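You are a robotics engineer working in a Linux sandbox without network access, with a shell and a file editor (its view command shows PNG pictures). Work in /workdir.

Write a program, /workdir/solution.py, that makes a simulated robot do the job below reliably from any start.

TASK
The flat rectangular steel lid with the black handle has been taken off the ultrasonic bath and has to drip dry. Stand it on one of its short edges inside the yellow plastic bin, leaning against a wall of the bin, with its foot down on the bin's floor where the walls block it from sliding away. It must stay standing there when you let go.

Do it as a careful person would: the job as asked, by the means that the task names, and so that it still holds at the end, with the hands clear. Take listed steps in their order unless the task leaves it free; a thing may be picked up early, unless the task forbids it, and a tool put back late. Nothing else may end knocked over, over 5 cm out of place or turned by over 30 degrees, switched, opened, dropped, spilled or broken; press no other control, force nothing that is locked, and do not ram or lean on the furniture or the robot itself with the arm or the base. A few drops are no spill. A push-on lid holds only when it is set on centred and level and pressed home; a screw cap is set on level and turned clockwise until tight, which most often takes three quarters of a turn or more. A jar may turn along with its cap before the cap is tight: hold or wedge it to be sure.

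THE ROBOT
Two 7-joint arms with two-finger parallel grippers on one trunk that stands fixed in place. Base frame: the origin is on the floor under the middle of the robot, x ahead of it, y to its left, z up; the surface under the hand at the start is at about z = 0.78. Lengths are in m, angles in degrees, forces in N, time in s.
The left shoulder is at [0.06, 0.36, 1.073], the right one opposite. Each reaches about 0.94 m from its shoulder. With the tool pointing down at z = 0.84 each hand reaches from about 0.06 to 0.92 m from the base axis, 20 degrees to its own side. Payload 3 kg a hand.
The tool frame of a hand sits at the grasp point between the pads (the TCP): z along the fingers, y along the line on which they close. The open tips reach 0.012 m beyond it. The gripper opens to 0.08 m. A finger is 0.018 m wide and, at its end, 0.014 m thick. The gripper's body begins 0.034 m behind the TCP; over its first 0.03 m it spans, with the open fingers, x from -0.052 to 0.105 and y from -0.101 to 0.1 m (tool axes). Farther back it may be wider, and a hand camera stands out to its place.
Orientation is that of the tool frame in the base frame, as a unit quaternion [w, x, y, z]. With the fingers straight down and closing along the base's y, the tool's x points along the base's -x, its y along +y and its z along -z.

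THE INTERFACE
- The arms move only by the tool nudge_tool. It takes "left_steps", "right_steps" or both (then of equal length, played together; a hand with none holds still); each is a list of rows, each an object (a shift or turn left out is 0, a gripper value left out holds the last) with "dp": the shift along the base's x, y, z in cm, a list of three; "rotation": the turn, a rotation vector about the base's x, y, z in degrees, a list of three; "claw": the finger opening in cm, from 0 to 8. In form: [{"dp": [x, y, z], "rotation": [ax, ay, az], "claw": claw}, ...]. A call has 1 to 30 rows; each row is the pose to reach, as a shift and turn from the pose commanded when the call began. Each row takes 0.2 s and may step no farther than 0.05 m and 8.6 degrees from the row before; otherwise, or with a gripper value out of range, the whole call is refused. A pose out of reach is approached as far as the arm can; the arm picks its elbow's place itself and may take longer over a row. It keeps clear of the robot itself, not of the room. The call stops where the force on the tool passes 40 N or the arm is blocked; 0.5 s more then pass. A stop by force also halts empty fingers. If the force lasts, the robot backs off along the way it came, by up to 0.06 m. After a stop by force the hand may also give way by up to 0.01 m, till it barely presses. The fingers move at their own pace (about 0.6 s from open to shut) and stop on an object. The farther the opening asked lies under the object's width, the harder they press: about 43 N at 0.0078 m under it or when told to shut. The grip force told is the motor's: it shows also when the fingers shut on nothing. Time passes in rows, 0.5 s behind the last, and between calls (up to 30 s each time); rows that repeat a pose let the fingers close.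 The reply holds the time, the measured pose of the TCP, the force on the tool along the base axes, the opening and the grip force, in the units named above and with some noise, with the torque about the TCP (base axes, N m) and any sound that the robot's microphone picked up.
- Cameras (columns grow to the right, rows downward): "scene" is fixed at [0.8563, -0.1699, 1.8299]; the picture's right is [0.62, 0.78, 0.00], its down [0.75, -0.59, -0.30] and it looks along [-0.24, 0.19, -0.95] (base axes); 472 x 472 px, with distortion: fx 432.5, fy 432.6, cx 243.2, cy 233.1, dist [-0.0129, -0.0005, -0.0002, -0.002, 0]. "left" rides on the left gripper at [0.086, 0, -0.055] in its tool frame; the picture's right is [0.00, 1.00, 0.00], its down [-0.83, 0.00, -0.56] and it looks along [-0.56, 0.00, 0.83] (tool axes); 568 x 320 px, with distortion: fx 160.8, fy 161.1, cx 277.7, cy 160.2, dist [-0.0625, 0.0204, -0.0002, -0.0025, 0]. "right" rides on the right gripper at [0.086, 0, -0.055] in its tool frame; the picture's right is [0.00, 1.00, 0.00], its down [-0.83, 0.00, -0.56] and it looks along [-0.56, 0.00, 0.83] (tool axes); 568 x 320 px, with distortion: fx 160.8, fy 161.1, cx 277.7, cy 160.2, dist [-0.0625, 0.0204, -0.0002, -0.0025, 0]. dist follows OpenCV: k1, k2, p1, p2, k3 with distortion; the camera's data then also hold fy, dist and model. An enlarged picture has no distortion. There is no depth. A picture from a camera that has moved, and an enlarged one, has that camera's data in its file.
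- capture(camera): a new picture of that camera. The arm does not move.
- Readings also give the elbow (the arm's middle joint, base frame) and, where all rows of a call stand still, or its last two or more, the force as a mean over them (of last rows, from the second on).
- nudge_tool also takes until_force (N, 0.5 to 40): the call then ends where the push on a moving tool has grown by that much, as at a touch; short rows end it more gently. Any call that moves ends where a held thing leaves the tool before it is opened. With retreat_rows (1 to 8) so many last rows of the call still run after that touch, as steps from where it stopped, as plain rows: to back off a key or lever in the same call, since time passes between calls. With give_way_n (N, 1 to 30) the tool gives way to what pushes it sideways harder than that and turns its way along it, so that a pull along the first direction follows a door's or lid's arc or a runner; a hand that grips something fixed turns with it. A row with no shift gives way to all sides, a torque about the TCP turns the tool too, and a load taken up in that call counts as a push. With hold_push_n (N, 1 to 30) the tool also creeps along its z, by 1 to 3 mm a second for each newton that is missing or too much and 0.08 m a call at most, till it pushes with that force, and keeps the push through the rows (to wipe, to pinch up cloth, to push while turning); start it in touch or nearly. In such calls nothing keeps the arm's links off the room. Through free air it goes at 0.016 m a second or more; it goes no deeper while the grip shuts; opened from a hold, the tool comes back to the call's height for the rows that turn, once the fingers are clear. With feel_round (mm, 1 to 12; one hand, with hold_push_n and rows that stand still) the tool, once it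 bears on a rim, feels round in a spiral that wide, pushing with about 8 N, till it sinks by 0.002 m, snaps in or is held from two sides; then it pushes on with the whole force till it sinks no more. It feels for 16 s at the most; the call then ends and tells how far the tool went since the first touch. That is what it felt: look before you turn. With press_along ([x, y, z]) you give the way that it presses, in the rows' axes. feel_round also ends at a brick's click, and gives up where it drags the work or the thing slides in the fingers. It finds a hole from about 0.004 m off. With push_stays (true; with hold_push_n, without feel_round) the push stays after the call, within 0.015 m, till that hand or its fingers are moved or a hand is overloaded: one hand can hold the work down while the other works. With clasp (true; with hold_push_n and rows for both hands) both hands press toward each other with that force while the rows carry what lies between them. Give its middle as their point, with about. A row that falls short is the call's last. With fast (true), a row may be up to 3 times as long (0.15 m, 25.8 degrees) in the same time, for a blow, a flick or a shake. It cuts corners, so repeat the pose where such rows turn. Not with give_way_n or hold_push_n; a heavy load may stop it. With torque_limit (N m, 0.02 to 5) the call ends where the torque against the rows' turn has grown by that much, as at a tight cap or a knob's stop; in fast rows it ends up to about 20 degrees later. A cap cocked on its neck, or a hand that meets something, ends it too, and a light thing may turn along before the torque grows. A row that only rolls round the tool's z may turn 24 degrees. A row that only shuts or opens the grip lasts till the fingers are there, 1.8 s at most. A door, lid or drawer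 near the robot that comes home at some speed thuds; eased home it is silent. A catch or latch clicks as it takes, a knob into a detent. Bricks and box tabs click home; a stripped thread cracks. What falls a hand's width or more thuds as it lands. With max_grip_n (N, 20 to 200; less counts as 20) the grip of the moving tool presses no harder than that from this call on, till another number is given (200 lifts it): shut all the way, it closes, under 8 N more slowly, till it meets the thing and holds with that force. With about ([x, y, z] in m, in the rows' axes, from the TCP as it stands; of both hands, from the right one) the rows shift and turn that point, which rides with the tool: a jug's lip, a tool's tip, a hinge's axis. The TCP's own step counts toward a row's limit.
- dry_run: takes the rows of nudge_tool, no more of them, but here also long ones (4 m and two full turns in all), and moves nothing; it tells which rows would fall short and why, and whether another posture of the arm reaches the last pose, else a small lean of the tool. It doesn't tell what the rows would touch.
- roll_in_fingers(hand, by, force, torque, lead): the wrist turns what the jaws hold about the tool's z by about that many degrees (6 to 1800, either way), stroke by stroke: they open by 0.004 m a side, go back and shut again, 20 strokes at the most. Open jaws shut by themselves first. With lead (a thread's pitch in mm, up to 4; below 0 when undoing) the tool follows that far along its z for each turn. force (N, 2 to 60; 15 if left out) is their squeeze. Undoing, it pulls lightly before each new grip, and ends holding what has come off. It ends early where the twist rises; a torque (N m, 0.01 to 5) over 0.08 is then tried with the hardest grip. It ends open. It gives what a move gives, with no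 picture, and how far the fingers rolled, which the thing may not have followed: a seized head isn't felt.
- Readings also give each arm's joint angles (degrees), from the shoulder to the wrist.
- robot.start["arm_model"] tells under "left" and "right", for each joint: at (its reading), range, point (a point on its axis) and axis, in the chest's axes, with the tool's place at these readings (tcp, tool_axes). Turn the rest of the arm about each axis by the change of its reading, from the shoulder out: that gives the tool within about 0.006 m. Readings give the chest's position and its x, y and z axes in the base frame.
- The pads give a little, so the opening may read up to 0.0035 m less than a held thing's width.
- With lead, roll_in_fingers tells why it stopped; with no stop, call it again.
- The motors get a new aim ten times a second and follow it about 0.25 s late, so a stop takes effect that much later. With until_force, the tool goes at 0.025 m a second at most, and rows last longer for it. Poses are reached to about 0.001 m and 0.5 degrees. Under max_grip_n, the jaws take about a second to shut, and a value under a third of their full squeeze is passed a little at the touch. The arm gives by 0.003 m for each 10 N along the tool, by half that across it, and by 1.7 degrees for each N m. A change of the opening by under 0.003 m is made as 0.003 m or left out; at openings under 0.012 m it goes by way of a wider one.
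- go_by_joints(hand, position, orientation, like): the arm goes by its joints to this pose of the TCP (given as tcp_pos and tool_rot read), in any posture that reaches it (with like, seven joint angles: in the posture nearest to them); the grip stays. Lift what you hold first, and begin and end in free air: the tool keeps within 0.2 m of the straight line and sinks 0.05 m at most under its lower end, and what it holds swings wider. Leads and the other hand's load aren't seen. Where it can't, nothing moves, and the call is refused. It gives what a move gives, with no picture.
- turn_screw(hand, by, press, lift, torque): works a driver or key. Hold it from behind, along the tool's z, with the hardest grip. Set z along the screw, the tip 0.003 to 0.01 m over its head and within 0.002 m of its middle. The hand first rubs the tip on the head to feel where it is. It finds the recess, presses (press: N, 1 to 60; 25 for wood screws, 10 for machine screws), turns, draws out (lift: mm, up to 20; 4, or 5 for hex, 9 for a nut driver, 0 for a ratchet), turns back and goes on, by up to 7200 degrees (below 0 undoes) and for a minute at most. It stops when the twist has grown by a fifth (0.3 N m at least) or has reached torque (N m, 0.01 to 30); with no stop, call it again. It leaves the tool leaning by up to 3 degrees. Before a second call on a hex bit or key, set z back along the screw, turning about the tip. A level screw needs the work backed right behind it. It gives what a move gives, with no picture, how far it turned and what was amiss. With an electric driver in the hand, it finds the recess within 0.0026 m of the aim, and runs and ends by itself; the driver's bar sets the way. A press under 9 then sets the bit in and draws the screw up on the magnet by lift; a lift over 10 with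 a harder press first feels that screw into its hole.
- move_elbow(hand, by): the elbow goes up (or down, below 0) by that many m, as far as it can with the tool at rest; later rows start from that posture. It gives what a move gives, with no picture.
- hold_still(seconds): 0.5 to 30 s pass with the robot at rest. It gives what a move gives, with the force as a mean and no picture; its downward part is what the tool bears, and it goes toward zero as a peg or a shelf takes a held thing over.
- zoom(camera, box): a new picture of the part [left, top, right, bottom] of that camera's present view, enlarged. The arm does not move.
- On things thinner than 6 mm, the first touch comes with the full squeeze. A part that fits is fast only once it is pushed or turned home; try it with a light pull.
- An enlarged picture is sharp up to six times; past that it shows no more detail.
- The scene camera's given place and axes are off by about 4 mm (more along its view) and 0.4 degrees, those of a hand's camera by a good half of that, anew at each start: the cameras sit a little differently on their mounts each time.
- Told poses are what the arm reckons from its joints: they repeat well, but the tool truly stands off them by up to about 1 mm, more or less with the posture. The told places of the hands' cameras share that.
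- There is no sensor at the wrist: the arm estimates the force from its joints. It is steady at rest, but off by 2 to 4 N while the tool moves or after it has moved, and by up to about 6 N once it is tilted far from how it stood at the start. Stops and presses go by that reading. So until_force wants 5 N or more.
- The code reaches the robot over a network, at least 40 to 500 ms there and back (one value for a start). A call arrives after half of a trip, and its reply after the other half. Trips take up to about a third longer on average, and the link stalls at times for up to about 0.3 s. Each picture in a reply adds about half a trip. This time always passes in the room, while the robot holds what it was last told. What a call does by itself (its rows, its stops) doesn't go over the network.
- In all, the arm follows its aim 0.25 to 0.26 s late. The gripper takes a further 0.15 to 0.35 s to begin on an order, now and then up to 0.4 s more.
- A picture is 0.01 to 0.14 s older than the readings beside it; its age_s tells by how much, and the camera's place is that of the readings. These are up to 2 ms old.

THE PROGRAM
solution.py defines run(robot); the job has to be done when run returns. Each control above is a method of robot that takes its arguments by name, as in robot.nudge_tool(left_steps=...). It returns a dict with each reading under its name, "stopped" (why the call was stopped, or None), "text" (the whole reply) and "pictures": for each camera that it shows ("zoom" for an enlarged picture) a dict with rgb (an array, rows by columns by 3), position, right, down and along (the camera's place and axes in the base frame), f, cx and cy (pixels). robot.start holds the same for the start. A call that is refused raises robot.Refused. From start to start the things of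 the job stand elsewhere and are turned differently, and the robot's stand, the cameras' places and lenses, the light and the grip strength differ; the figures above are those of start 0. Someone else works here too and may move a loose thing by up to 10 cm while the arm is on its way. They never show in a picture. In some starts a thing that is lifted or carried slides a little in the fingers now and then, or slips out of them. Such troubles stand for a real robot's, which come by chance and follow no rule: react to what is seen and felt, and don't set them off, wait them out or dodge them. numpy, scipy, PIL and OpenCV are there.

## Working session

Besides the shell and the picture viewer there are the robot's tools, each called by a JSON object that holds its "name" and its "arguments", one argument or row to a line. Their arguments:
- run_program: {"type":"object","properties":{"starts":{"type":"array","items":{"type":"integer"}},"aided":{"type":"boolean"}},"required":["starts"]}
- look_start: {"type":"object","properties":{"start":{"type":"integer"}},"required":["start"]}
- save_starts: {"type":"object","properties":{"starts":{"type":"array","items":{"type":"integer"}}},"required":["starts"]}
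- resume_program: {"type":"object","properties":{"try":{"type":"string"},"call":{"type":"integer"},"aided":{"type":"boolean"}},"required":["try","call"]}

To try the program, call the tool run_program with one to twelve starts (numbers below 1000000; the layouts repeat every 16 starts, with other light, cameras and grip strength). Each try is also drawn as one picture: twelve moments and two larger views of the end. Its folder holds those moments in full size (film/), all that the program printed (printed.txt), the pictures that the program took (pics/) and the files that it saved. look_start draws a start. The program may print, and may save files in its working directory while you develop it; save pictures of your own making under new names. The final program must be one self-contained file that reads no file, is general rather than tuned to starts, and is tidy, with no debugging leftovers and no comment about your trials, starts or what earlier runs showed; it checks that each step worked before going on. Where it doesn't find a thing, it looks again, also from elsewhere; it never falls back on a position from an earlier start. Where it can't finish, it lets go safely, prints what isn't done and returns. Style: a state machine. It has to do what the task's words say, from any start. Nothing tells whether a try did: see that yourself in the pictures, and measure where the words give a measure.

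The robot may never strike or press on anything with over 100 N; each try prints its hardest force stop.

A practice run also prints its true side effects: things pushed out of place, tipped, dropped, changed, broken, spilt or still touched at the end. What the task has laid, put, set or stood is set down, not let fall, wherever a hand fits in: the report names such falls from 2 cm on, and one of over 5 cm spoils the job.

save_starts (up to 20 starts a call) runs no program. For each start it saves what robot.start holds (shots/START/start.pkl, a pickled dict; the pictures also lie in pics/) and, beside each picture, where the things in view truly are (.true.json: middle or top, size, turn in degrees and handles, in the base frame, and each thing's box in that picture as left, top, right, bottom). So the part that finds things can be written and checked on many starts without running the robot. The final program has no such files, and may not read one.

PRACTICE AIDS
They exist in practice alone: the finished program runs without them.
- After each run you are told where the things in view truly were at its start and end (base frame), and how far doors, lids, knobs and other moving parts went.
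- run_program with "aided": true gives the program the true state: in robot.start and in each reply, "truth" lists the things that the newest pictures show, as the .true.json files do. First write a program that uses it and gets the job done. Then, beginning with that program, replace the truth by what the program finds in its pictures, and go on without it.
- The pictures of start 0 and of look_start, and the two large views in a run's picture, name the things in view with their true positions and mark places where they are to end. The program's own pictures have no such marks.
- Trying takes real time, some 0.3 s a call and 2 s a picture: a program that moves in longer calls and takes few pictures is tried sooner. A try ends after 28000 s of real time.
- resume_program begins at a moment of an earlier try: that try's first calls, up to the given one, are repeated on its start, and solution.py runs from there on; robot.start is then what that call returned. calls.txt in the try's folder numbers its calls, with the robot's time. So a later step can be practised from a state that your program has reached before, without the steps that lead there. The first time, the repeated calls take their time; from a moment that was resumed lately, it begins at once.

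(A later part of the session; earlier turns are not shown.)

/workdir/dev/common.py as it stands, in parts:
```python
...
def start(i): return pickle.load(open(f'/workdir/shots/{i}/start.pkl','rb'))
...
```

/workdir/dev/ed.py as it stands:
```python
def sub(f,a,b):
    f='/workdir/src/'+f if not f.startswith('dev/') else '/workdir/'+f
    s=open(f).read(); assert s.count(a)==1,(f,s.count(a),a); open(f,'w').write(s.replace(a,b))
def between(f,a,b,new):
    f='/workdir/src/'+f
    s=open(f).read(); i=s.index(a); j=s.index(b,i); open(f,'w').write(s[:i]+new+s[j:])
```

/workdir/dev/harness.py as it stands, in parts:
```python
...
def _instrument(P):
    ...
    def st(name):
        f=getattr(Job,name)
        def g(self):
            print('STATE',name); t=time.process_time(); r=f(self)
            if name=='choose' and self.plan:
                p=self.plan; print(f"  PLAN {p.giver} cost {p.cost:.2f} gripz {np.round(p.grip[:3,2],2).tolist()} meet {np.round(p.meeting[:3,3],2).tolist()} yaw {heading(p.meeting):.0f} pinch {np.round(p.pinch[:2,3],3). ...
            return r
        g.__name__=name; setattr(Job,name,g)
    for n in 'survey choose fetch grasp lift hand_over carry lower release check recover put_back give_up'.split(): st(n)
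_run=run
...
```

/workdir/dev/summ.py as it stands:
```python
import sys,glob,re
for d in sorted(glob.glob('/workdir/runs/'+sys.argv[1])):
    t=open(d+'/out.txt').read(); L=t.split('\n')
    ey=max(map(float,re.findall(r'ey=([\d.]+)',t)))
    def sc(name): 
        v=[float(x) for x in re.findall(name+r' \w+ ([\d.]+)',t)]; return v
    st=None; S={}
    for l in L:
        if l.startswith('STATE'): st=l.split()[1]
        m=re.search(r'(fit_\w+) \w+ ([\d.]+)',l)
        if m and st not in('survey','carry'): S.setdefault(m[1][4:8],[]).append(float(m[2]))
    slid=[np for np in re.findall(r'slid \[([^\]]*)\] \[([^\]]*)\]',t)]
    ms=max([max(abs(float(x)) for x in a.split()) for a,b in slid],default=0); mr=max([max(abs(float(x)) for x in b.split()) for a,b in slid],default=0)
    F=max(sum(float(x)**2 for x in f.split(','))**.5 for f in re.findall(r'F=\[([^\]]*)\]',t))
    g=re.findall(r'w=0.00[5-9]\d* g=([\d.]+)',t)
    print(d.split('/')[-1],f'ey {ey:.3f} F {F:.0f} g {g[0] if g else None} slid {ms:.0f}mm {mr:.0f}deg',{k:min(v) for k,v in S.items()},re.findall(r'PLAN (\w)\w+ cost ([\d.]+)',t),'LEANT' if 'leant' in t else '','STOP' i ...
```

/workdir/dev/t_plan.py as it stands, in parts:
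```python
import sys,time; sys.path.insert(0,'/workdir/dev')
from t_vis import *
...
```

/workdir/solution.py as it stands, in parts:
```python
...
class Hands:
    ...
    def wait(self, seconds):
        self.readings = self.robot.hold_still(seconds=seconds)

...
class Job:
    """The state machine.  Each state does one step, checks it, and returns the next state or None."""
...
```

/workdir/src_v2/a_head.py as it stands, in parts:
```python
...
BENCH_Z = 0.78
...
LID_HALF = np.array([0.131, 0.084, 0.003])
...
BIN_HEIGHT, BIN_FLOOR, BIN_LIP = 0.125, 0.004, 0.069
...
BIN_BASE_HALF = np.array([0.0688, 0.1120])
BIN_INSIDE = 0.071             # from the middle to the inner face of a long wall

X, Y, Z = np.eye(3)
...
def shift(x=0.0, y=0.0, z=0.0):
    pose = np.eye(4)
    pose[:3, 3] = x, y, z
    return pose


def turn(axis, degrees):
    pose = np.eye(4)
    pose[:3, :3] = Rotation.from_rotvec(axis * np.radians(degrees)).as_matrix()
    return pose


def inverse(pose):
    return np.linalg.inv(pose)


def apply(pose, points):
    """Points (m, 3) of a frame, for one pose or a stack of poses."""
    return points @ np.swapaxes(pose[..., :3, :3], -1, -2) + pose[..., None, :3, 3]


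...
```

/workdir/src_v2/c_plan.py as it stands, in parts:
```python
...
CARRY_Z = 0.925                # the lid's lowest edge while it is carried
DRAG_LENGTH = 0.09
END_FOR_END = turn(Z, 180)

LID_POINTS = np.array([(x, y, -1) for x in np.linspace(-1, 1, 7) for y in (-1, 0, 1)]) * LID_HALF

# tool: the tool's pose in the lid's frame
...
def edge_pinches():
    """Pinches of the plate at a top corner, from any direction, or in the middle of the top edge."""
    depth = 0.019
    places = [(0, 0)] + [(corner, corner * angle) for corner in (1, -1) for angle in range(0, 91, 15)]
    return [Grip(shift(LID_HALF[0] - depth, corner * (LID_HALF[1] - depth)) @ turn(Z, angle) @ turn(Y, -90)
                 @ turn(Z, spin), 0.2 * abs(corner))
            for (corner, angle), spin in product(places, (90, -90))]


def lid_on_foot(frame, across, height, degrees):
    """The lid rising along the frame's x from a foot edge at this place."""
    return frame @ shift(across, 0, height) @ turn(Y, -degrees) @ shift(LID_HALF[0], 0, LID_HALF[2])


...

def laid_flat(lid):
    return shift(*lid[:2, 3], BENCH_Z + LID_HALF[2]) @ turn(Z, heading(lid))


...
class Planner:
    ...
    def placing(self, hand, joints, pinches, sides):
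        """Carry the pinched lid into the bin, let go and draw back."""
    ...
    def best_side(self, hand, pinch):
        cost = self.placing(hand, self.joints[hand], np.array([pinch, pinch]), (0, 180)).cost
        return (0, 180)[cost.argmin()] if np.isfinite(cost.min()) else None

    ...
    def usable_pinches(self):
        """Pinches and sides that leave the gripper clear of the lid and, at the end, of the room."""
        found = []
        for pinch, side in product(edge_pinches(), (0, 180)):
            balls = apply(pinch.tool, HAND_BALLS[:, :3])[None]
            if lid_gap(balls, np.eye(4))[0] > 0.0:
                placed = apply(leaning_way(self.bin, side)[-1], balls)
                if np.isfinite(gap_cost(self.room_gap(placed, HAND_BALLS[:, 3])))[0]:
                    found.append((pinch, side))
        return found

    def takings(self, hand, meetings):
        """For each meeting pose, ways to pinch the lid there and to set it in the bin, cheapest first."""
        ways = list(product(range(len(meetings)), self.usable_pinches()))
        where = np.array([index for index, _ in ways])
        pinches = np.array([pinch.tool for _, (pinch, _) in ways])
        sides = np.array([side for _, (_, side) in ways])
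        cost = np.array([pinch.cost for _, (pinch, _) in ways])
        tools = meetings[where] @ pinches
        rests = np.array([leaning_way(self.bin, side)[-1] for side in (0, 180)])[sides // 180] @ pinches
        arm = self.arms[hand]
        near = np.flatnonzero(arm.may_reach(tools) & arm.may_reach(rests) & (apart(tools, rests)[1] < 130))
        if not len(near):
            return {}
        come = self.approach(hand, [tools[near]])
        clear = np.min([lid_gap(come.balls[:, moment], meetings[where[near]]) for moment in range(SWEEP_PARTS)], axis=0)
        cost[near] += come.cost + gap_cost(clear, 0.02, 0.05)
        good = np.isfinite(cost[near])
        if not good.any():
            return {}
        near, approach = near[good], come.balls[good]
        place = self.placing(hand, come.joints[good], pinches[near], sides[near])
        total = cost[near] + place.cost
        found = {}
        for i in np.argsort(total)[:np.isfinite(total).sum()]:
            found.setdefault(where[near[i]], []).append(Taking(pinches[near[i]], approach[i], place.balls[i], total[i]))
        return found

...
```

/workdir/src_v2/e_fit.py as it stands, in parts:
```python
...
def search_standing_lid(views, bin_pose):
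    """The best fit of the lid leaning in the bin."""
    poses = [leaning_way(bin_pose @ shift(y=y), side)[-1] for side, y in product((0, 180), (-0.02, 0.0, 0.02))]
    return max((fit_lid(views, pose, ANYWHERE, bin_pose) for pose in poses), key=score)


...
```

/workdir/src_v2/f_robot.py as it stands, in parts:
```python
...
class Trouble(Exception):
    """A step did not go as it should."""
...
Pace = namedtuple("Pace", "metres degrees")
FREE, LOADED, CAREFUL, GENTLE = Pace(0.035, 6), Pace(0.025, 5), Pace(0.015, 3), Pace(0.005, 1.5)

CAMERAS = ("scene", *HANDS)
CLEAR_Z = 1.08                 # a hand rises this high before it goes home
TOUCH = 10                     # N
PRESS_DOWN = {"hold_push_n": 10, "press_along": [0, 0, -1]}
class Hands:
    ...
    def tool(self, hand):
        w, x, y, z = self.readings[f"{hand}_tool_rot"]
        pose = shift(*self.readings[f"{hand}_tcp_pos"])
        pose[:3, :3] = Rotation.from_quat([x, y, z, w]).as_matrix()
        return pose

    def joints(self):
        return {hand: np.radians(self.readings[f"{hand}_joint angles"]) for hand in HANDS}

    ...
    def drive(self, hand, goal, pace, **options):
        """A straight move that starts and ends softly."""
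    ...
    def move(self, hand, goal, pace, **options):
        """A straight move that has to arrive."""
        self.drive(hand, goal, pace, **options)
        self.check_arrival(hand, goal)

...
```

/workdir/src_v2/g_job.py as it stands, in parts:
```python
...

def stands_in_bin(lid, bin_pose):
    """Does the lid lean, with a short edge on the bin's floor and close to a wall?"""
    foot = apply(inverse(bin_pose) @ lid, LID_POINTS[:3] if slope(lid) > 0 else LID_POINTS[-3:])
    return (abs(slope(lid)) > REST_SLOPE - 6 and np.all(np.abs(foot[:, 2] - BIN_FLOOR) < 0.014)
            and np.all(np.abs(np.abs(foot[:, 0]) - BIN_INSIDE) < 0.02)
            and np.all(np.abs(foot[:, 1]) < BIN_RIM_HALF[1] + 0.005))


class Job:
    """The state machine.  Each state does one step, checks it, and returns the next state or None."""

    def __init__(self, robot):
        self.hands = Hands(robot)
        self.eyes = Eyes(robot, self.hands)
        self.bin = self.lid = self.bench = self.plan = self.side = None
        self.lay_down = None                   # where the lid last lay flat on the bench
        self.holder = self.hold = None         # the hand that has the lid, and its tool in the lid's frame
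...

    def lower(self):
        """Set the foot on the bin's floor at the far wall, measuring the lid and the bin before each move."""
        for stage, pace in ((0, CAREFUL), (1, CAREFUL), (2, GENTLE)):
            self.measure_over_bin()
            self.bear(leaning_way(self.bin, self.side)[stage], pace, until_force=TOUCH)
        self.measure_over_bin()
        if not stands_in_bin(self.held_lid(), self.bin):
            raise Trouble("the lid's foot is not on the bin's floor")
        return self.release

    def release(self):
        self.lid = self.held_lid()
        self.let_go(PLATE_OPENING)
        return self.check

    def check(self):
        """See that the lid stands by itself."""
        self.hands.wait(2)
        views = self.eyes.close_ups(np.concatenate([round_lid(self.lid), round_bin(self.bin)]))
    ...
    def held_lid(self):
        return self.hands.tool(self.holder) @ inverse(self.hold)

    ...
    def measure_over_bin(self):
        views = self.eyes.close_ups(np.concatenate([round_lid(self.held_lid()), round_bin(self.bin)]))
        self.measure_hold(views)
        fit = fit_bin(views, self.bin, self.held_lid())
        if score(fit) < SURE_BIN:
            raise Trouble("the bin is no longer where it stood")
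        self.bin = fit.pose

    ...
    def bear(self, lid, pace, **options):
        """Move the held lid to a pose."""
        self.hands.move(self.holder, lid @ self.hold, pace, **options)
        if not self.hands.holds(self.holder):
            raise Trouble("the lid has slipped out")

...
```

```bash
cd /workdir; cat > /tmp/e.py <<'EOF'
import sys; sys.path.insert(0,'/workdir/dev')
from ed import *
sub('a_head.py','''BIN_INSIDE = 0.071             # from the middle to the inner face of a long wall
''','''BIN_INSIDE = np.array([0.071, 0.1135])      # from the middle to the inner faces of the walls
''')
between('c_plan.py','def lid_on_foot(','def laid_flat(','''def leaning_slope(skew):
    """The slope at which the lid, with its foot across a corner, meets the rim of the long wall before it."""
    room = (2 * BIN_INSIDE[0] - 2 * LID_HALF[1] * np.sin(np.radians(skew))) / np.cos(np.radians(skew))
    wall = BIN_HEIGHT - BIN_FLOOR
    return np.degrees(np.arctan2(wall, room) + np.arcsin(2 * LID_HALF[2] * np.sin(np.arctan2(wall, room)) / np.hypot(wall, room)))


def across_corner(bin_pose, corner, gaps, height, degrees):
    """The lid with its foot across a corner of the bin, at these gaps from the long wall and the end wall."""
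    signs = np.array(corner)
    foot = BIN_INSIDE - gaps - LID_HALF[1] * np.array([np.sin(np.radians(SKEW)), np.cos(np.radians(SKEW))])
    toward = np.degrees(np.arctan2(-signs[1] * np.sin(np.radians(SKEW)), -signs[0] * np.cos(np.radians(SKEW))))
    rise = BIN_FLOOR + height + 2 * LID_HALF[2] * np.cos(np.radians(degrees))
    return bin_pose @ shift(*(signs * foot), rise) @ turn(Z, toward) @ turn(Y, -degrees) @ shift(LID_HALF[0], 0, -LID_HALF[2])


def leaning_way(bin_pose, corner):
    """The lid's poses over the bin, low in it, and set down: its foot at the walls, its side just off the rim."""
    slope = leaning_slope(SKEW)
    return np.array([across_corner(bin_pose, corner, (0.014, 0.02), CARRY_Z - BENCH_Z, slope + 9),
                     across_corner(bin_pose, corner, (0.009, 0.012), 0.010, slope + 11),
                     across_corner(bin_pose, corner, (0.0, 0.0), 0.0, slope + 1.5)])


''')
sub('c_plan.py','END_FOR_END = turn(Z, 180)\n','''END_FOR_END = turn(Z, 180)
BIN_CORNERS = list(product((1, -1), repeat=2))
SKEW = 38                      # between the lid's foot and the bin's long walls
''')
sub('c_plan.py','''    places = [(0, 0)] + [''','''    places = [(0, angle) for angle in (0, 12, -12, 24, -24)] + [''')
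sub('c_plan.py','0.2 * abs(corner))','2.0 * abs(corner))')
sub('c_plan.py','''        cost = self.placing(hand, self.joints[hand], np.array([pinch, pinch]), (0, 180)).cost
        return (0, 180)[cost.argmin()] if''','''        cost = self.placing(hand, self.joints[hand], np.array([pinch] * len(BIN_CORNERS)), BIN_CORNERS).cost
        return BIN_CORNERS[cost.argmin()] if''')
sub('c_plan.py','product(edge_pinches(), (0, 180))','product(edge_pinches(), BIN_CORNERS)')
sub('c_plan.py','''        sides = np.array([side for _, (_, side) in ways])
''','''        sides = [side for _, (_, side) in ways]
''')
sub('c_plan.py','''        rests = np.array([leaning_way(self.bin, side)[-1] for side in (0, 180)])[sides // 180] @ pinches
''','''        rest = {side: leaning_way(self.bin, side)[-1] for side in BIN_CORNERS}
        rests = np.array([rest[side] for side in sides]) @ pinches
''')
sub('c_plan.py','pinches[near], sides[near])','pinches[near], [sides[i] for i in near])')
sub('e_fit.py','''    poses = [leaning_way(bin_pose @ shift(y=y), side)[-1] for side, y in product((0, 180), (-0.02, 0.0, 0.02))]
''','''    poses = [leaning_way(bin_pose, corner)[-1] for corner in BIN_CORNERS]
''')
between('g_job.py','def stands_in_bin(','class Job','''def stands_in_bin(lid, bin_pose):
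    """Does the lid lean, with a short edge on the bin's floor?"""
    foot = apply(inverse(bin_pose) @ lid, LID_POINTS[:3] if slope(lid) > 0 else LID_POINTS[-3:])
    return (abs(slope(lid)) > 35 and np.all(np.abs(foot[:, 2] - BIN_FLOOR) < 0.014)
            and np.all(np.abs(foot[:, :2]) < BIN_INSIDE + 0.01))


''')
EOF
python /tmp/e.py; cat dev/t_plan.py; cat dev/lib.py dev/common.py
```

```text
import sys,time; sys.path.insert(0,'/workdir/dev')
from t_vis import *
def describe(p):
    if p is None: return None
    g=p.grip; pin=p.pinch
    return f"{p.giver} cost {p.cost:.2f} gripz {np.round(g[:3,2],2).tolist()} meet {np.round(p.meeting[:3,3],2).tolist()} yaw {heading(p.meeting):.0f} pinch at {np.round(pin[:2,3],3).tolist()} dir {np.round(pin[:2,2],2).tolist()}"
def setup(i):
    s=start(i); T=truth(i); arms={h:Arm(s,h) for h in HANDS}
    J={h:arms[h].rest for h in HANDS}
    L=T['bath lid']; B=T['parts bin']
    lid=shift(*L['centre'][:2],0.783)@turn(Z,L['yaw']); b=shift(*B['centre'][:2],0.78)@turn(Z,B['yaw'])
    be=Bench(mk('scene',s['pictures']['scene'],balls_of(arms,{h:s[h+'_joint angles'] for h in HANDS})),b,lid)
    return Planner(arms,J,b,be),lid,b,be
if __name__=='__main__':
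  for i in map(int,sys.argv[1:]):
    pl,lid,b,be=setup(i)
    t=time.time(); p=pl.whole_job(lid)
    print(i,f'{time.time()-t:.1f}s edge {be.edge:.2f} bin',np.round(b[:2,3],2).tolist(),'lid',np.round(lid[:2,3],2).tolist(),describe(p), p and round(heading(leaning_way(b,p.side)[-1])),flush=True)
import json, numpy as np, cv2
from PIL import Image
def load(path):
    c=json.load(open(path+'.json')); c['rgb']=np.array(Image.open(path+'.png').convert('RGB'))
    for k in ('position','right','down','along'): c[k]=np.array(c[k],float)
    return c
def proj(c,P):
    d=np.asarray(P,float)-c['position']; z=d@c['along']; x=d@c['right']/z; y=d@c['down']/z
    if 'dist' in c:
        k1,k2,p1,p2,k3=c['dist']; r2=x*x+y*y; g=1+k1*r2+k2*r2**2+k3*r2**3
        x,y=x*g+2*p1*x*y+p2*(r2+2*x*x), y*g+p1*(r2+2*y*y)+2*p2*x*y
    return np.stack([c['cx']+c['f']*x,c['cy']+c.get('fy',c['f'])*y],-1)
def back(c,u,v,z):
    r=c['along']+c['right']*(u-c['cx'])/c['f']+c['down']*(v-c['cy'])/c['f']
    return c['position']+r*(z-c['position'][2])/r[2]
import pickle, json, numpy as np, glob, os
def source():
    return ''.join(open(f).read() for f in sorted(glob.glob('/workdir/src/*.py')))
def start(i): return pickle.load(open(f'/workdir/shots/{i}/start.pkl','rb'))
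def truth(i):
    T={}
    for c in ['scene','left','right']:
        for o in json.load(open(f'/workdir/shots/{i}/pics/000_{c}.true.json'))['things']: T[o['name']]=o
    return T
```

```bash
cd /workdir; sed -i 's/, p and round(heading(leaning_way(b,p.side)\[-1\])),flush/,flush/' dev/t_plan.py; python dev/t_plan.py $(seq 0 15) | cut -d' ' -f1,2,11- | cut -c1-150
```

```text
0 4.6s left cost 2.02 gripz [-0.21, 0.0, -0.98] meet [0.77, 0.15, 0.99] yaw -100 pinch at [0.112, 0.0] dir [-1.0, 0.0]
1 4.0s left cost 3.05 gripz [0.0, 0.17, -0.98] meet [0.71, 0.04, 0.99] yaw -140 pinch at [0.112, 0.0] dir [-0.91, 0.41]
2 3.7s left cost 5.02 gripz [-0.41, 0.0, -0.91] meet [0.7, 0.15, 0.99] yaw -160 pinch at [0.112, 0.065] dir [-0.5, -0.87]
3 4.2s left cost 4.95 gripz [-0.21, 0.0, -0.98] meet [0.7, 0.26, 0.99] yaw -40 pinch at [0.112, -0.065] dir [-0.71, 0.71]
4 3.5s left cost 2.16 gripz [-0.21, 0.0, -0.98] meet [0.7, 0.21, 0.99] yaw -80 pinch at [0.112, 0.0] dir [-0.98, 0.21]
5 2.8s left cost 4.18 gripz [-0.0, 0.0, -1.0] meet [0.76, 0.26, 0.99] yaw -60 pinch at [0.112, -0.065] dir [-0.87, 0.5]
6 4.2s left cost 3.95 gripz [-0.0, 0.0, -1.0] meet [0.66, 0.26, 0.99] yaw -160 pinch at [0.112, 0.0] dir [-0.98, 0.21]
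7 3.4s left cost 3.27 gripz [-0.41, 0.16, -0.9] meet [0.78, 0.15, 0.99] yaw -100 pinch at [0.112, 0.0] dir [-0.98, 0.21]
8 2.9s left cost 2.49 gripz [-0.21, 0.0, -0.98] meet [0.71, 0.15, 0.99] yaw -80 pinch at [0.112, 0.0] dir [-0.98, 0.21]
9 10.3s left cost 2.05 gripz [-0.0, 0.0, -1.0] meet [0.71, 0.15, 0.99] yaw -80 pinch at [0.112, 0.0] dir [-1.0, 0.0]
10 4.3s left cost 3.59 gripz [0.56, 0.0, -0.83] meet [0.76, 0.15, 0.99] yaw -80 pinch at [0.112, 0.0] dir [-0.98, 0.21]
11 1.7s left cost 4.49 gripz [0.0, 0.0, -1.0] meet [0.76, 0.21, 0.99] yaw -40 pinch at [0.112, -0.065] dir [-0.5, 0.87]
12 4.4s left cost 4.75 gripz [-0.0, 0.0, -1.0] meet [0.71, 0.26, 0.99] yaw -140 pinch at [0.112, 0.0] dir [-0.91, 0.41]
13 4.0s left cost 3.42 gripz [-0.0, 0.17, -0.98] meet [0.75, 0.1, 0.99] yaw -100 pinch at [0.112, 0.0] dir [-0.98, 0.21]
14 4.8s left cost 1.98 gripz [-0.21, 0.0, -0.98] meet [0.71, 0.15, 0.99] yaw -120 pinch at [0.112, 0.0] dir [-0.91, -0.41]
15 2.5s left cost 4.32 gripz [-0.21, 0.0, -0.98] meet [0.76, 0.21, 0.99] yaw -80 pinch at [0.112, -0.065] dir [-0.71, 0.71]
```

```bash
cd /workdir; cat > dev/force_watch.py <<'EOF'

_check=Job.check; _init=Job.__init__; _release=Job.release
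def _rel(self,tag):
    P=self.hands.robot; P.capture(camera='scene'); L,B=P.T['bath lid'],P.T['parts bin']
    c=apply(inverse(shift(*B['centre'][:2],0.78)@turn(Z,B['yaw'])),np.array([L['centre']]))[0]
    w=apply(inverse(self.bin)@leaning_way(self.bin,self.side)[-1],np.array([[0,0,.0125]]))[0]
    print('WATCH',tag,'skew',SKEW,self.side,'tilt',L['tilt'],'yaw',(L['yaw']-B['yaw']+90)%180-90,'c',np.round(1000*c).tolist(),'want',np.round(1000*w).tolist(),'bin',B['centre'][:2],B['yaw'],B['tilt'],'foot',L['foot_top_z'][0])
def release(self):
    _rel(self,'held'); return _release(self)
def check(self):
    _rel(self,'free'); r=_check(self); self.hands.wait(30); _rel(self,'30s'); return r
def init(self,robot):
    global SKEW
    k=int(round(robot.start['left_tcp_pos'][0]*1e4)); SKEW=SKEWS[k%len(SKEWS)]; _init(self,robot)
Job.check=check; Job.release=release; Job.__init__=init
EOF
(cat src/*.py; echo; echo 'SKEWS=[38]'; cat dev/force_watch.py dev/harness.py) > solution.py; python -c "import solution"
```

```text
(no output)
```

{"name": "run_program", "arguments": {
  "starts": [4,13,11,2],
  "aided": true
}}

```text
start 4: the program ran to its end; ended at 190 s after 119 calls; force stops 0; side effects: none; picture: runs/022_start4/film.png
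truly, at the start (base frame, m): bath lid middle [0.742, 0.259, 0.796], turned -96.0 degrees; parts bin middle [0.808, -0.105, 0.842], turned -111.0 degrees
truly, at the end (base frame, m): bath lid middle [0.803, -0.164, 0.882], turned -121.0 degrees; parts bin middle [0.8, -0.136, 0.842], turned -121.0 degrees; valve spring middle [0.722, -0.282, 0.805], turned -90.0 degrees; valve spring middle [0.722, -0.324, 0.805], turned -50.0 degrees; valve spring middle [0.722, -0.366, 0.805], turned -10.0 degrees; valve spring middle [0.722, -0.408, 0.805], turned 30.0 degrees
truly, parts that move: tester probe slides from 0 (shut) to 110 (open) mm: 0 at the start, 0 to 0 on the way, 0 at the end; air valve lever turns from 0 (shut) to 90 (open) degrees: 0 at the start, 0 to 0 on the way, 0 at the end; measure button slides from 0 (shut) to 4 (open) mm: -0 at the start, -0 to -0 on the way, -0 at the end; air pressure selector turns from -45 (shut) to 45 (open) degrees: 45 at the start, 45 to 45 on the way, 45 at the end; blow-off hood turns from 0 (shut) to 105 (open) degrees: -0 at the start, -0 to -0 on the way, -0 at the end; blow-off stop button slides from 0 (shut) to 4 (open) mm: -0 at the start, -0 to -0 on the way, -0 at the end; blow-off start button slides from 0 (shut) to 4 (open) mm: -0 at the start, -0 to -0 on the way, -0 at the end
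Setback in lower: the right hand did not arrive: stopped in row 8 (right hand): the force  | Setback in lower: the right hand did not arrive: stopped in row 8 (right hand): the force  | Done: the lid stands in the bin.

start 13: the program ran to its end; ended at 238 s after 156 calls; force stops 0; side effects: none; picture: runs/022_start13/film.png
truly, at the start (base frame, m): bath lid middle [0.791, 0.061, 0.796], turned -4.0 degrees; parts bin middle [0.833, -0.168, 0.842], turned 76.0 degrees; valve spring middle [0.744, -0.38, 0.805], turned -90.0 degrees; valve spring middle [0.744, -0.422, 0.805], turned -50.0 degrees
truly, at the end (base frame, m): bath lid middle [0.845, -0.195, 0.882], turned 76.0 degrees; parts bin middle [0.832, -0.169, 0.842], turned 76.0 degrees; valve spring middle [0.744, -0.38, 0.805], turned -90.0 degrees
truly, parts that move: air pressure selector turns from -45 (shut) to 45 (open) degrees: 45 at the start, 45 to 45 on the way, 45 at the end; air valve lever turns from 0 (shut) to 90 (open) degrees: 0 at the start, 0 to 0 on the way, 0 at the end; tester probe slides from 0 (shut) to 110 (open) mm: 0 at the start, 0 to 0 on the way, 0 at the end; measure button slides from 0 (shut) to 4 (open) mm: -0 at the start, -0 to -0 on the way, -0 at the end; blow-off hood turns from 0 (shut) to 105 (open) degrees: -0 at the start, -0 to -0 on the way, -0 at the end; blow-off stop button slides from 0 (shut) to 4 (open) mm: -0 at the start, -0 to -0 on the way, -0 at the end; blow-off start button slides from 0 (shut) to 4 (open) mm: -0 at the start, -0 to -0 on the way, -0 at the end
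Setback in survey: the bin and the lid are not both in sight | Setback in survey: the bin and the lid are not both in sight | Done: the lid stands in the bin.

start 11: the program ran to its end; ended at 118 s after 75 calls; force stops 0; side effects: none; picture: runs/022_start11/film.png
truly, at the start (base frame, m): bath lid middle [0.803, 0.274, 0.796], turned -60.0 degrees; parts bin middle [0.924, -0.033, 0.842], turned -132.0 degrees; valve spring middle [0.772, -0.279, 0.805], turned -90.0 degrees; valve spring middle [0.772, -0.321, 0.805], turned -50.0 degrees; engine valve middle [0.83, -0.279, 0.835], turned -90.0 degrees; engine valve middle [0.83, -0.321, 0.835], turned -90.0 degrees; valve spring middle [0.772, -0.363, 0.805], turned -10.0 degrees; engine valve middle [0.83, -0.363, 0.835], turned -90.0 degrees; valve spring middle [0.772, -0.405, 0.805], turned 30.0 degrees; long steel tray middle [0.8, -0.379, 0.791], turned -90.0 degrees
truly, at the end (base frame, m): bath lid middle [0.889, -0.034, 0.882], turned -132.0 degrees; parts bin middle [0.919, -0.03, 0.842], turned -132.0 degrees
truly, parts that move: measure button slides from 0 (shut) to 4 (open) mm: -0 at the start, -0 to -0 on the way, -0 at the end; tester probe slides from 0 (shut) to 110 (open) mm: 0 at the start, 0 to 0 on the way, 0 at the end; air valve lever turns from 0 (shut) to 90 (open) degrees: 0 at the start, 0 to 0 on the way, 0 at the end; air pressure selector turns from -45 (shut) to 45 (open) degrees: 45 at the start, 45 to 45 on the way, 45 at the end; blow-off hood turns from 0 (shut) to 105 (open) degrees: -0 at the start, -0 to -0 on the way, -0 at the end
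Done: the lid stands in the bin.

start 2: the program ran to its end; ended at 135 s after 66 calls; force stops 0; side effects: none; picture: runs/022_start2/film.png
truly, at the start (base frame, m): bath lid middle [0.895, 0.192, 0.796], turned -6.0 degrees; parts bin middle [0.854, -0.095, 0.842], turned 76.0 degrees
truly, at the end (base frame, m): bath lid middle [0.876, -0.09, 0.911], turned -68.0 degrees; parts bin middle [0.854, -0.097, 0.842], turned 76.0 degrees; valve spring middle [0.67, -0.33, 0.805], turned -90.0 degrees; valve spring middle [0.67, -0.372, 0.805], turned -50.0 degrees; valve spring middle [0.67, -0.414, 0.805], turned -10.0 degrees; engine valve middle [0.728, -0.33, 0.835], turned -90.0 degrees; engine valve middle [0.728, -0.372, 0.835], turned -90.0 degrees; valve spring middle [0.67, -0.456, 0.805], turned 30.0 degrees; engine valve middle [0.728, -0.414, 0.835], turned -90.0 degrees
truly, parts that move: air valve lever turns from 0 (shut) to 90 (open) degrees: 0 at the start, 0 to 0 on the way, 0 at the end; tester probe slides from 0 (shut) to 110 (open) mm: 0 at the start, 0 to 0 on the way, 0 at the end; air pressure selector turns from -45 (shut) to 45 (open) degrees: 45 at the start, 45 to 45 on the way, 45 at the end; measure button slides from 0 (shut) to 4 (open) mm: -0 at the start, -0 to -0 on the way, -0 at the end; blow-off hood turns from 0 (shut) to 105 (open) degrees: -0 at the start, -0 to -0 on the way, -0 at the end; blow-off stop button slides from 0 (shut) to 4 (open) mm: -0 at the start, -0 to -0 on the way, -0 at the end; blow-off start button slides from 0 (shut) to 4 (open) mm: -0 at the start, -0 to -0 on the way, -0 at the end
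Done: the lid stands in the bin.
```

```bash
cd /workdir; python dev/summ.py '022_*'; grep -h WATCH runs/022_*/out.txt
```

```text
022_start11 ey 0.345 F 5 g 40.9 slid 5mm 1deg {'lyin': 0.86, 'held': 0.76, 'bin': 0.83, 'lid': 0.3} [('l', '4.45')]   
022_start13 ey 0.347 F 4 g 36.1 slid 5mm 4deg {'lyin': 0.86, 'held': 0.73, 'bin': 0.75, 'lid': 0.35} [('l', '3.23')]   
022_start2 ey 0.308 F 4 g 37.1 slid 2mm 0deg {'lyin': 0.79, 'held': 0.76, 'bin': 0.7, 'lid': 0.81} [('l', '5.03')]   
022_start4 ey 0.357 F 8 g 24.2 slid 8mm 1deg {'lyin': 0.85, 'held': 0.71, 'bin': 0.55, 'lid': 0.41} [('l', '2.07')]   
WATCH held skew 38 (-1, -1) tilt 73 yaw 39.0 c [8.0, -27.0, 135.0] want [6.0, -28.0, 133.0] bin [0.919, -0.03] -132.0 0 foot 0.785
WATCH free skew 38 (-1, -1) tilt 41 yaw 0.0 c [23.0, -20.0, 102.0] want [6.0, -28.0, 133.0] bin [0.919, -0.03] -132.0 0 foot 0.784
WATCH 30s skew 38 (-1, -1) tilt 41 yaw 0.0 c [23.0, -20.0, 102.0] want [6.0, -28.0, 133.0] bin [0.919, -0.03] -132.0 0 foot 0.784
WATCH held skew 38 (-1, 1) tilt 73 yaw -38.0 c [-7.0, -25.0, 140.0] want [6.0, 28.0, 133.0] bin [0.833, -0.168] 76.0 0 foot 0.79
WATCH free skew 38 (-1, 1) tilt 41 yaw 0.0 c [-22.0, -19.0, 102.0] want [6.0, 28.0, 133.0] bin [0.832, -0.169] 76.0 0 foot 0.784
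WATCH 30s skew 38 (-1, 1) tilt 41 yaw 0.0 c [-22.0, -19.0, 102.0] want [6.0, 28.0, 133.0] bin [0.832, -0.169] 76.0 0 foot 0.784
WATCH held skew 38 (-1, -1) tilt 73 yaw 38.0 c [7.0, -26.0, 134.0] want [6.0, -28.0, 133.0] bin [0.854, -0.097] 76.0 0 foot 0.784
WATCH free skew 38 (-1, -1) tilt 68 yaw 36.0 c [12.0, -20.0, 131.0] want [6.0, -28.0, 133.0] bin [0.854, -0.097] 76.0 0 foot 0.784
WATCH 30s skew 38 (-1, -1) tilt 68 yaw 36.0 c [12.0, -20.0, 131.0] want [6.0, -28.0, 133.0] bin [0.854, -0.097] 76.0 0 foot 0.784
WATCH held skew 38 (-1, 1) tilt 73 yaw -37.0 c [5.0, 26.0, 134.0] want [6.0, 28.0, 133.0] bin [0.801, -0.135] -121.0 0 foot 0.784
WATCH free skew 38 (-1, 1) tilt 41 yaw 0.0 c [22.0, 17.0, 102.0] want [6.0, 28.0, 133.0] bin [0.8, -0.136] -121.0 0 foot 0.784
WATCH 30s skew 38 (-1, 1) tilt 41 yaw 0.0 c [22.0, 17.0, 102.0] want [6.0, 28.0, 133.0] bin [0.8, -0.136] -121.0 0 foot 0.784
```

```bash
cd /workdir; for s in 4 13; do echo == $s; awk '/STATE lower/{c++} c==1' runs/022_start$s/out.txt | grep -v 'zoom\|capture' | sed 's/ q=.*\] / /' | cut -c1-175 | head -15; done
```

```text
== 4
STATE lower
    #42 fit_held_lid slr 0.77 0.76/0.69/0.86 [0.808, -0.119, 1.063] hd -148 sl 79.2 slid [ 1.2 -0.4 -4.7] [0.3 0.2 0.5] ERR [-1.8  1.9 -0.8] -0.7
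    #42 fit_bin slr 0.76 0.77/0.75 [0.807, -0.1, 0.78] hd -111 sl -0.0  ERR [-1.2  4.5  0.5] -0.2
  #43 nudge_tool t=55.3 right n=2 p=[0.7957, -0.1316, 1.1643] F=[1.9, 1.4, -0.2] w=0.006 g=23.4   
    #46 fit_held_lid slr 0.77 0.76/0.71/0.85 [0.811, -0.119, 1.059] hd -147 sl 79.2 slid [-0.4 -0.3 -0.4] [-0.   0.2  0.2] ERR [-2.4  1.8  0.3] 0.9
    #46 fit_bin slr 0.73 0.83/0.65 [0.807, -0.102, 0.78] hd -111 sl -0.0  ERR [-1.1  3.2  0.5] -0.3
  #47 nudge_tool t=62.6 right n=11 p=[0.8123, -0.126, 1.0301] F=[-0.4, -0.4, -0.9] w=0.006 g=24.1   
    #50 fit_held_lid slr 0.80 0.74/0.77/0.92 [0.824, -0.117, 0.928] hd -151 sl 81.7 slid [-0.7 -0.  -4.4] [-0.1 -0.1 -0.1] ERR [-2.8  1.1  4.2] 0.3
    #50 fit_bin slr 0.73 0.82/0.66 [0.807, -0.101, 0.78] hd -111 sl -0.0  ERR [-1.1  3.6  0.5] -0.2
  #51 nudge_tool t=66.4 right n=8 p=[0.7955, -0.1401, 1.0139] F=[0.5, -0.4, 0.1] w=0.006 g=24.0   stopped in row 8 (right hand): the force on the tool changed by as much as wa
Setback in lower: the right hand did not arrive: stopped in row 8 (right hand): the force on the tool changed by as much as was asked; the commanded pose now lies on the row's
STATE recover
  #52 hold_still t=68.1   
  #53 nudge_tool t=71.0 right n=11 p=[0.7955, -0.1398, 1.1492] F=[-0.1, -0.1, -1.6] w=0.006 g=24.1   
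  #54 nudge_tool t=75.1 right n=17 p=[0.7221, 0.1236, 1.0457] F=[1.9, 0.6, -1.3] w=0.006 g=24.0   
== 13
STATE lower
    #41 fit_held_lid slr 0.81 0.86/0.74/0.83 [0.838, -0.183, 1.056] hd -139 sl 78.8 slid [ 1.1 -0.3  2.2] [-0.5  0.7 -0.3] ERR [-0.6  1.  -0.3] -0.4
    #41 fit_bin slr 0.83 0.77/0.90 [0.829, -0.165, 0.78] hd -104 sl -0.0  ERR [-4.3  3.5  0.5] 0.2
  #42 nudge_tool t=61.5 right n=2 p=[0.8195, -0.1962, 1.1714] F=[0.7, 1.5, -3.0] w=0.0058 g=36.3   
    #45 fit_held_lid slr 0.78 0.77/0.72/0.85 [0.834, -0.18, 1.054] hd -141 sl 79.1 slid [ 3.8 -0.2  4.3] [-0.1 -0.1 -0. ] ERR [-0.9  4.  -5.6] -0.7
    #45 fit_bin slr 0.82 0.75/0.89 [0.829, -0.165, 0.78] hd -104 sl -0.0  ERR [-3.9  3.4  0.5] 0.2
  #46 nudge_tool t=69.2 right n=10 p=[0.8365, -0.1903, 1.0416] F=[0.4, 0.5, -2.6] w=0.0058 g=35.9   
    #49 fit_held_lid slr 0.73 0.69/0.67/0.85 [0.849, -0.178, 0.923] hd -142 sl 81.5 slid [-1.4  0.1  1.2] [0.2 0.1 0.5] ERR [-0.1  2.4 -6.6] 0.4
    #49 fit_bin slr 0.78 0.71/0.85 [0.832, -0.165, 0.78] hd -104 sl -0.0  ERR [-1.3  2.8  0.5] 0.2
  #50 nudge_tool t=73.5 right n=8 p=[0.8199, -0.2085, 1.0247] F=[-0.4, 3.2, -1.6] w=0.0058 g=35.7   
    #53 fit_held_lid slr 0.78 0.74/0.77/0.84 [0.845, -0.184, 0.913] hd -143 sl 72.3 slid [ 1.6 -0.2 -3.9] [ 0.1 -0.2 -0.3] ERR [-1.4  4.4 -2.9] -0.5
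    #53 fit_bin slr 0.81 0.75/0.87 [0.83, -0.165, 0.78] hd -104 sl -0.0  ERR [-2.7  2.9  0.5] 0.2
STATE release
WATCH held skew 38 (-1, 1) tilt 73 yaw -38.0 c [-7.0, -25.0, 140.0] want [6.0, 28.0, 133.0] bin [0.833, -0.168] 76.0 0 foot 0.79
  #55 nudge_tool t=77.3 right n=2 p=[0.82, -0.2085, 1.0242] F=[-0.6, 1.2, -0.5] w=0.0554 g=0.2   
```

View /workdir/runs/022_start2/film.png

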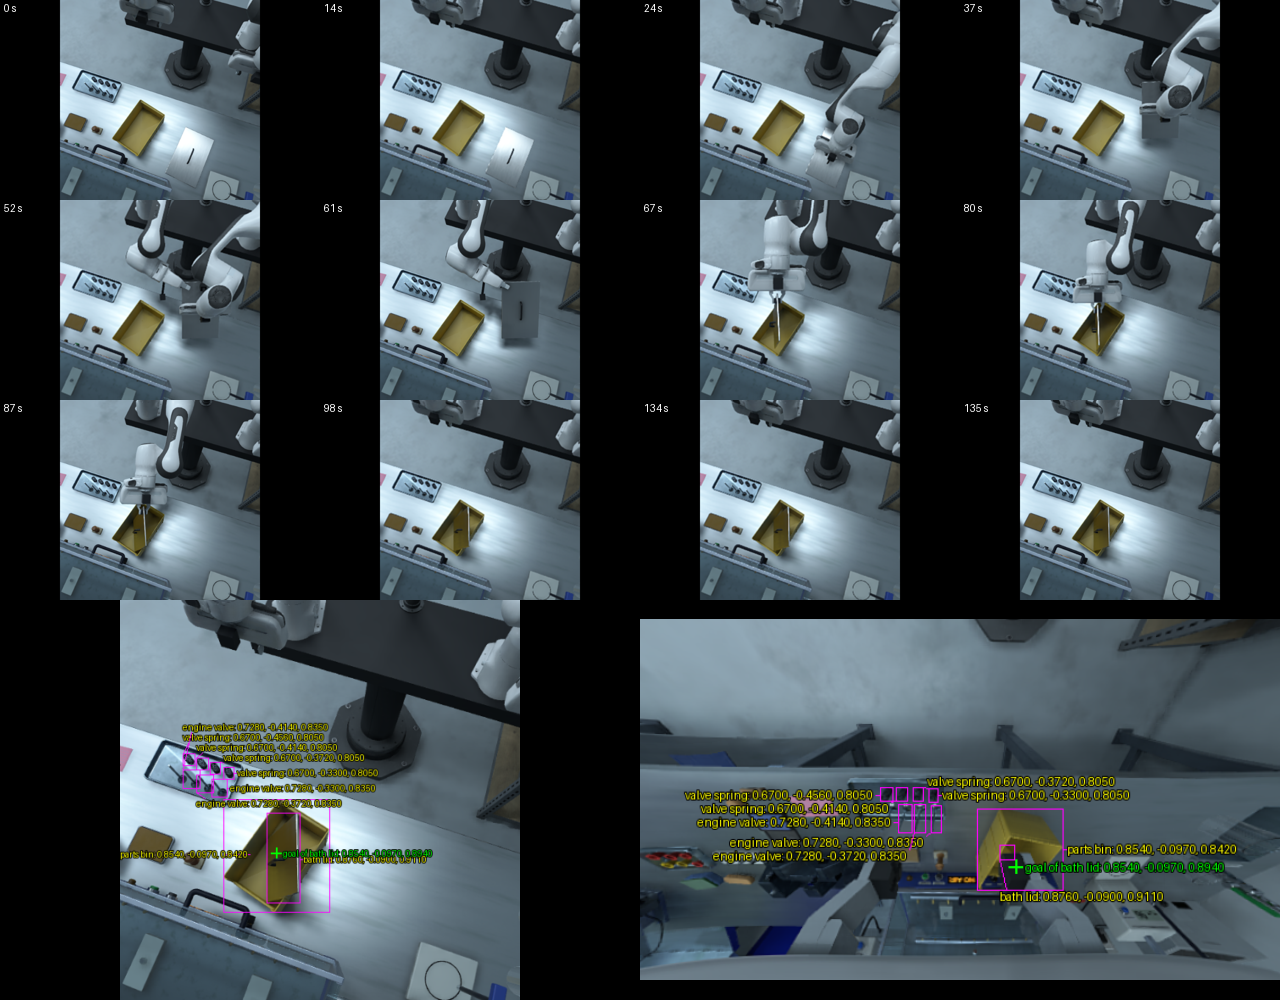

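```bash
cd /workdir; cat > /tmp/e.py <<'EOF'
import sys; sys.path.insert(0,'/workdir/dev')
from ed import *
sub('c_plan.py','''SKEW = 38                      # between the lid's foot and the bin's long walls
''','''CLEAR_Z = 1.13                 # an empty hand rises this high before it goes home

# skew: between the lid's foot and the bin's long walls; gaps: from its corners to the long wall and the end wall
# height: of the foot over the bin's floor
Stance = namedtuple("Stance", "skew slope gaps height")
OVER_BIN = Stance(33, 80, (0.014, 0.025), CARRY_Z - BENCH_Z)
LOW_IN_BIN = Stance(33, 80, (0.014, 0.025), 0.014)
SEATED = Stance(45.5, 76, (-0.0015, -0.006), 0.009)       # the light bin yields, so that both walls come to touch
STANDING = Stance(44, 76, (0.0, 0.0), 0.0)
SLID_DOWN = Stance(0, 41, (0.0, 0.012), 0.0)              # the whole foot lies against the long wall
''')
between('c_plan.py','def leaning_slope(','def laid_flat(','''def across_corner(bin_pose, corner, stance):
    """The lid with its foot across a corner of the bin, leaning away from that corner."""
    skew, signs = np.radians(stance.skew), np.array(corner)
    x, y = signs * (BIN_INSIDE - stance.gaps - LID_HALF[1] * np.array([np.sin(skew), np.cos(skew)]))
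    z = BIN_FLOOR + stance.height + 2 * LID_HALF[2] * np.cos(np.radians(stance.slope))
    toward = np.degrees(np.arctan2(-signs[1] * np.sin(skew), -signs[0] * np.cos(skew)))
    return bin_pose @ shift(x, y, z) @ turn(Z, toward) @ turn(Y, -stance.slope) @ shift(LID_HALF[0], 0, -LID_HALF[2])


def leaning_way(bin_pose, corner):
    return np.array([across_corner(bin_pose, corner, stance) for stance in (OVER_BIN, LOW_IN_BIN, SEATED)])


''')
sub('f_robot.py','''CLEAR_Z = 1.08                 # a hand rises this high before it goes home
''','')
sub('f_robot.py','''FREE, LOADED, CAREFUL, GENTLE = Pace(0.035, 6), Pace(0.025, 5), Pace(0.015, 3), Pace(0.005, 1.5)''',
'''FREE, LOADED, CAREFUL, GENTLE = Pace(0.035, 6), Pace(0.025, 5), Pace(0.015, 3), Pace(0.005, 1.5)
FEELING = Pace(0.0015, 0.5)''')
sub('e_fit.py','''    poses = [leaning_way(bin_pose, corner)[-1] for corner in BIN_CORNERS]
''','''    poses = [across_corner(bin_pose, corner, stance) for corner, stance in product(BIN_CORNERS, (STANDING, SLID_DOWN))]
''')
between('g_job.py','''    def lower(self):''','''    def release(self):''','''    def lower(self):
        """Bring the foot down into the bin and against both walls, measuring the lid and the bin before each move."""
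        for stance, pace in ((OVER_BIN, CAREFUL), (LOW_IN_BIN, CAREFUL), (SEATED, GENTLE)):
            self.measure_over_bin()
            self.bear(across_corner(self.bin, self.side, stance), pace, until_force=TOUCH)
        return self.touch_down

    def touch_down(self):
        """Feel for the bin's floor."""
        goal = shift(z=-SEATED.height - 0.014) @ self.hands.tool(self.holder)
        self.hands.drive(self.holder, goal, FEELING, until_force=TOUCH)
        touched = self.hands.readings["stopped"]
        self.measure_over_bin()
        if not (touched and stands_in_bin(self.held_lid(), self.bin)):
            raise Trouble("the lid's foot is not on the bin's floor")
        return self.release

''')
sub('dev/harness.py',"carry lower release","carry lower touch_down release")
sub('dev/force_watch.py',"leaning_way(self.bin,self.side)[-1]","across_corner(self.bin,self.side,STANDING)")
sub('dev/force_watch.py',"'skew',SKEW,","")
sub('dev/force_watch.py',"; Job.__init__=init","")
sub('dev/force_watch.py',"wait(30)","wait(10)")
sub('dev/force_watch.py',"'30s'","'later'")
EOF
python /tmp/e.py; (cat src/*.py dev/force_watch.py dev/harness.py) > solution.py; python -c "import solution"; python dev/t_plan.py $(seq 0 15) | awk '{print $1,$2,$13,$(NF-4),$(NF-3)}' | tr '\n' ';'
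```

```text
0 4.2s 2.02 [0.112, 0.0];1 4.8s 3.04 [0.112, 0.0];2 3.6s 5.03 [0.112, 0.065];3 4.3s 4.89 [0.112, -0.065];4 5.3s 2.14 [0.112, 0.0];5 3.5s 4.12 [0.112, -0.065];6 4.5s 3.90 [0.112, 0.0];7 4.1s 3.26 [0.112, 0.0];8 3.9s 3.08 [0.112, 0.0];9 7.8s 2.06 [0.112, 0.0];10 3.9s 3.60 [0.112, 0.0];11 0.9s 4.50 [0.112, -0.065];12 3.7s 4.76 [0.112, 0.0];13 3.4s 3.34 [0.112, 0.0];14 3.5s 1.99 [0.112, 0.0];15 1.8s 4.35 [0.112, -0.065];
```

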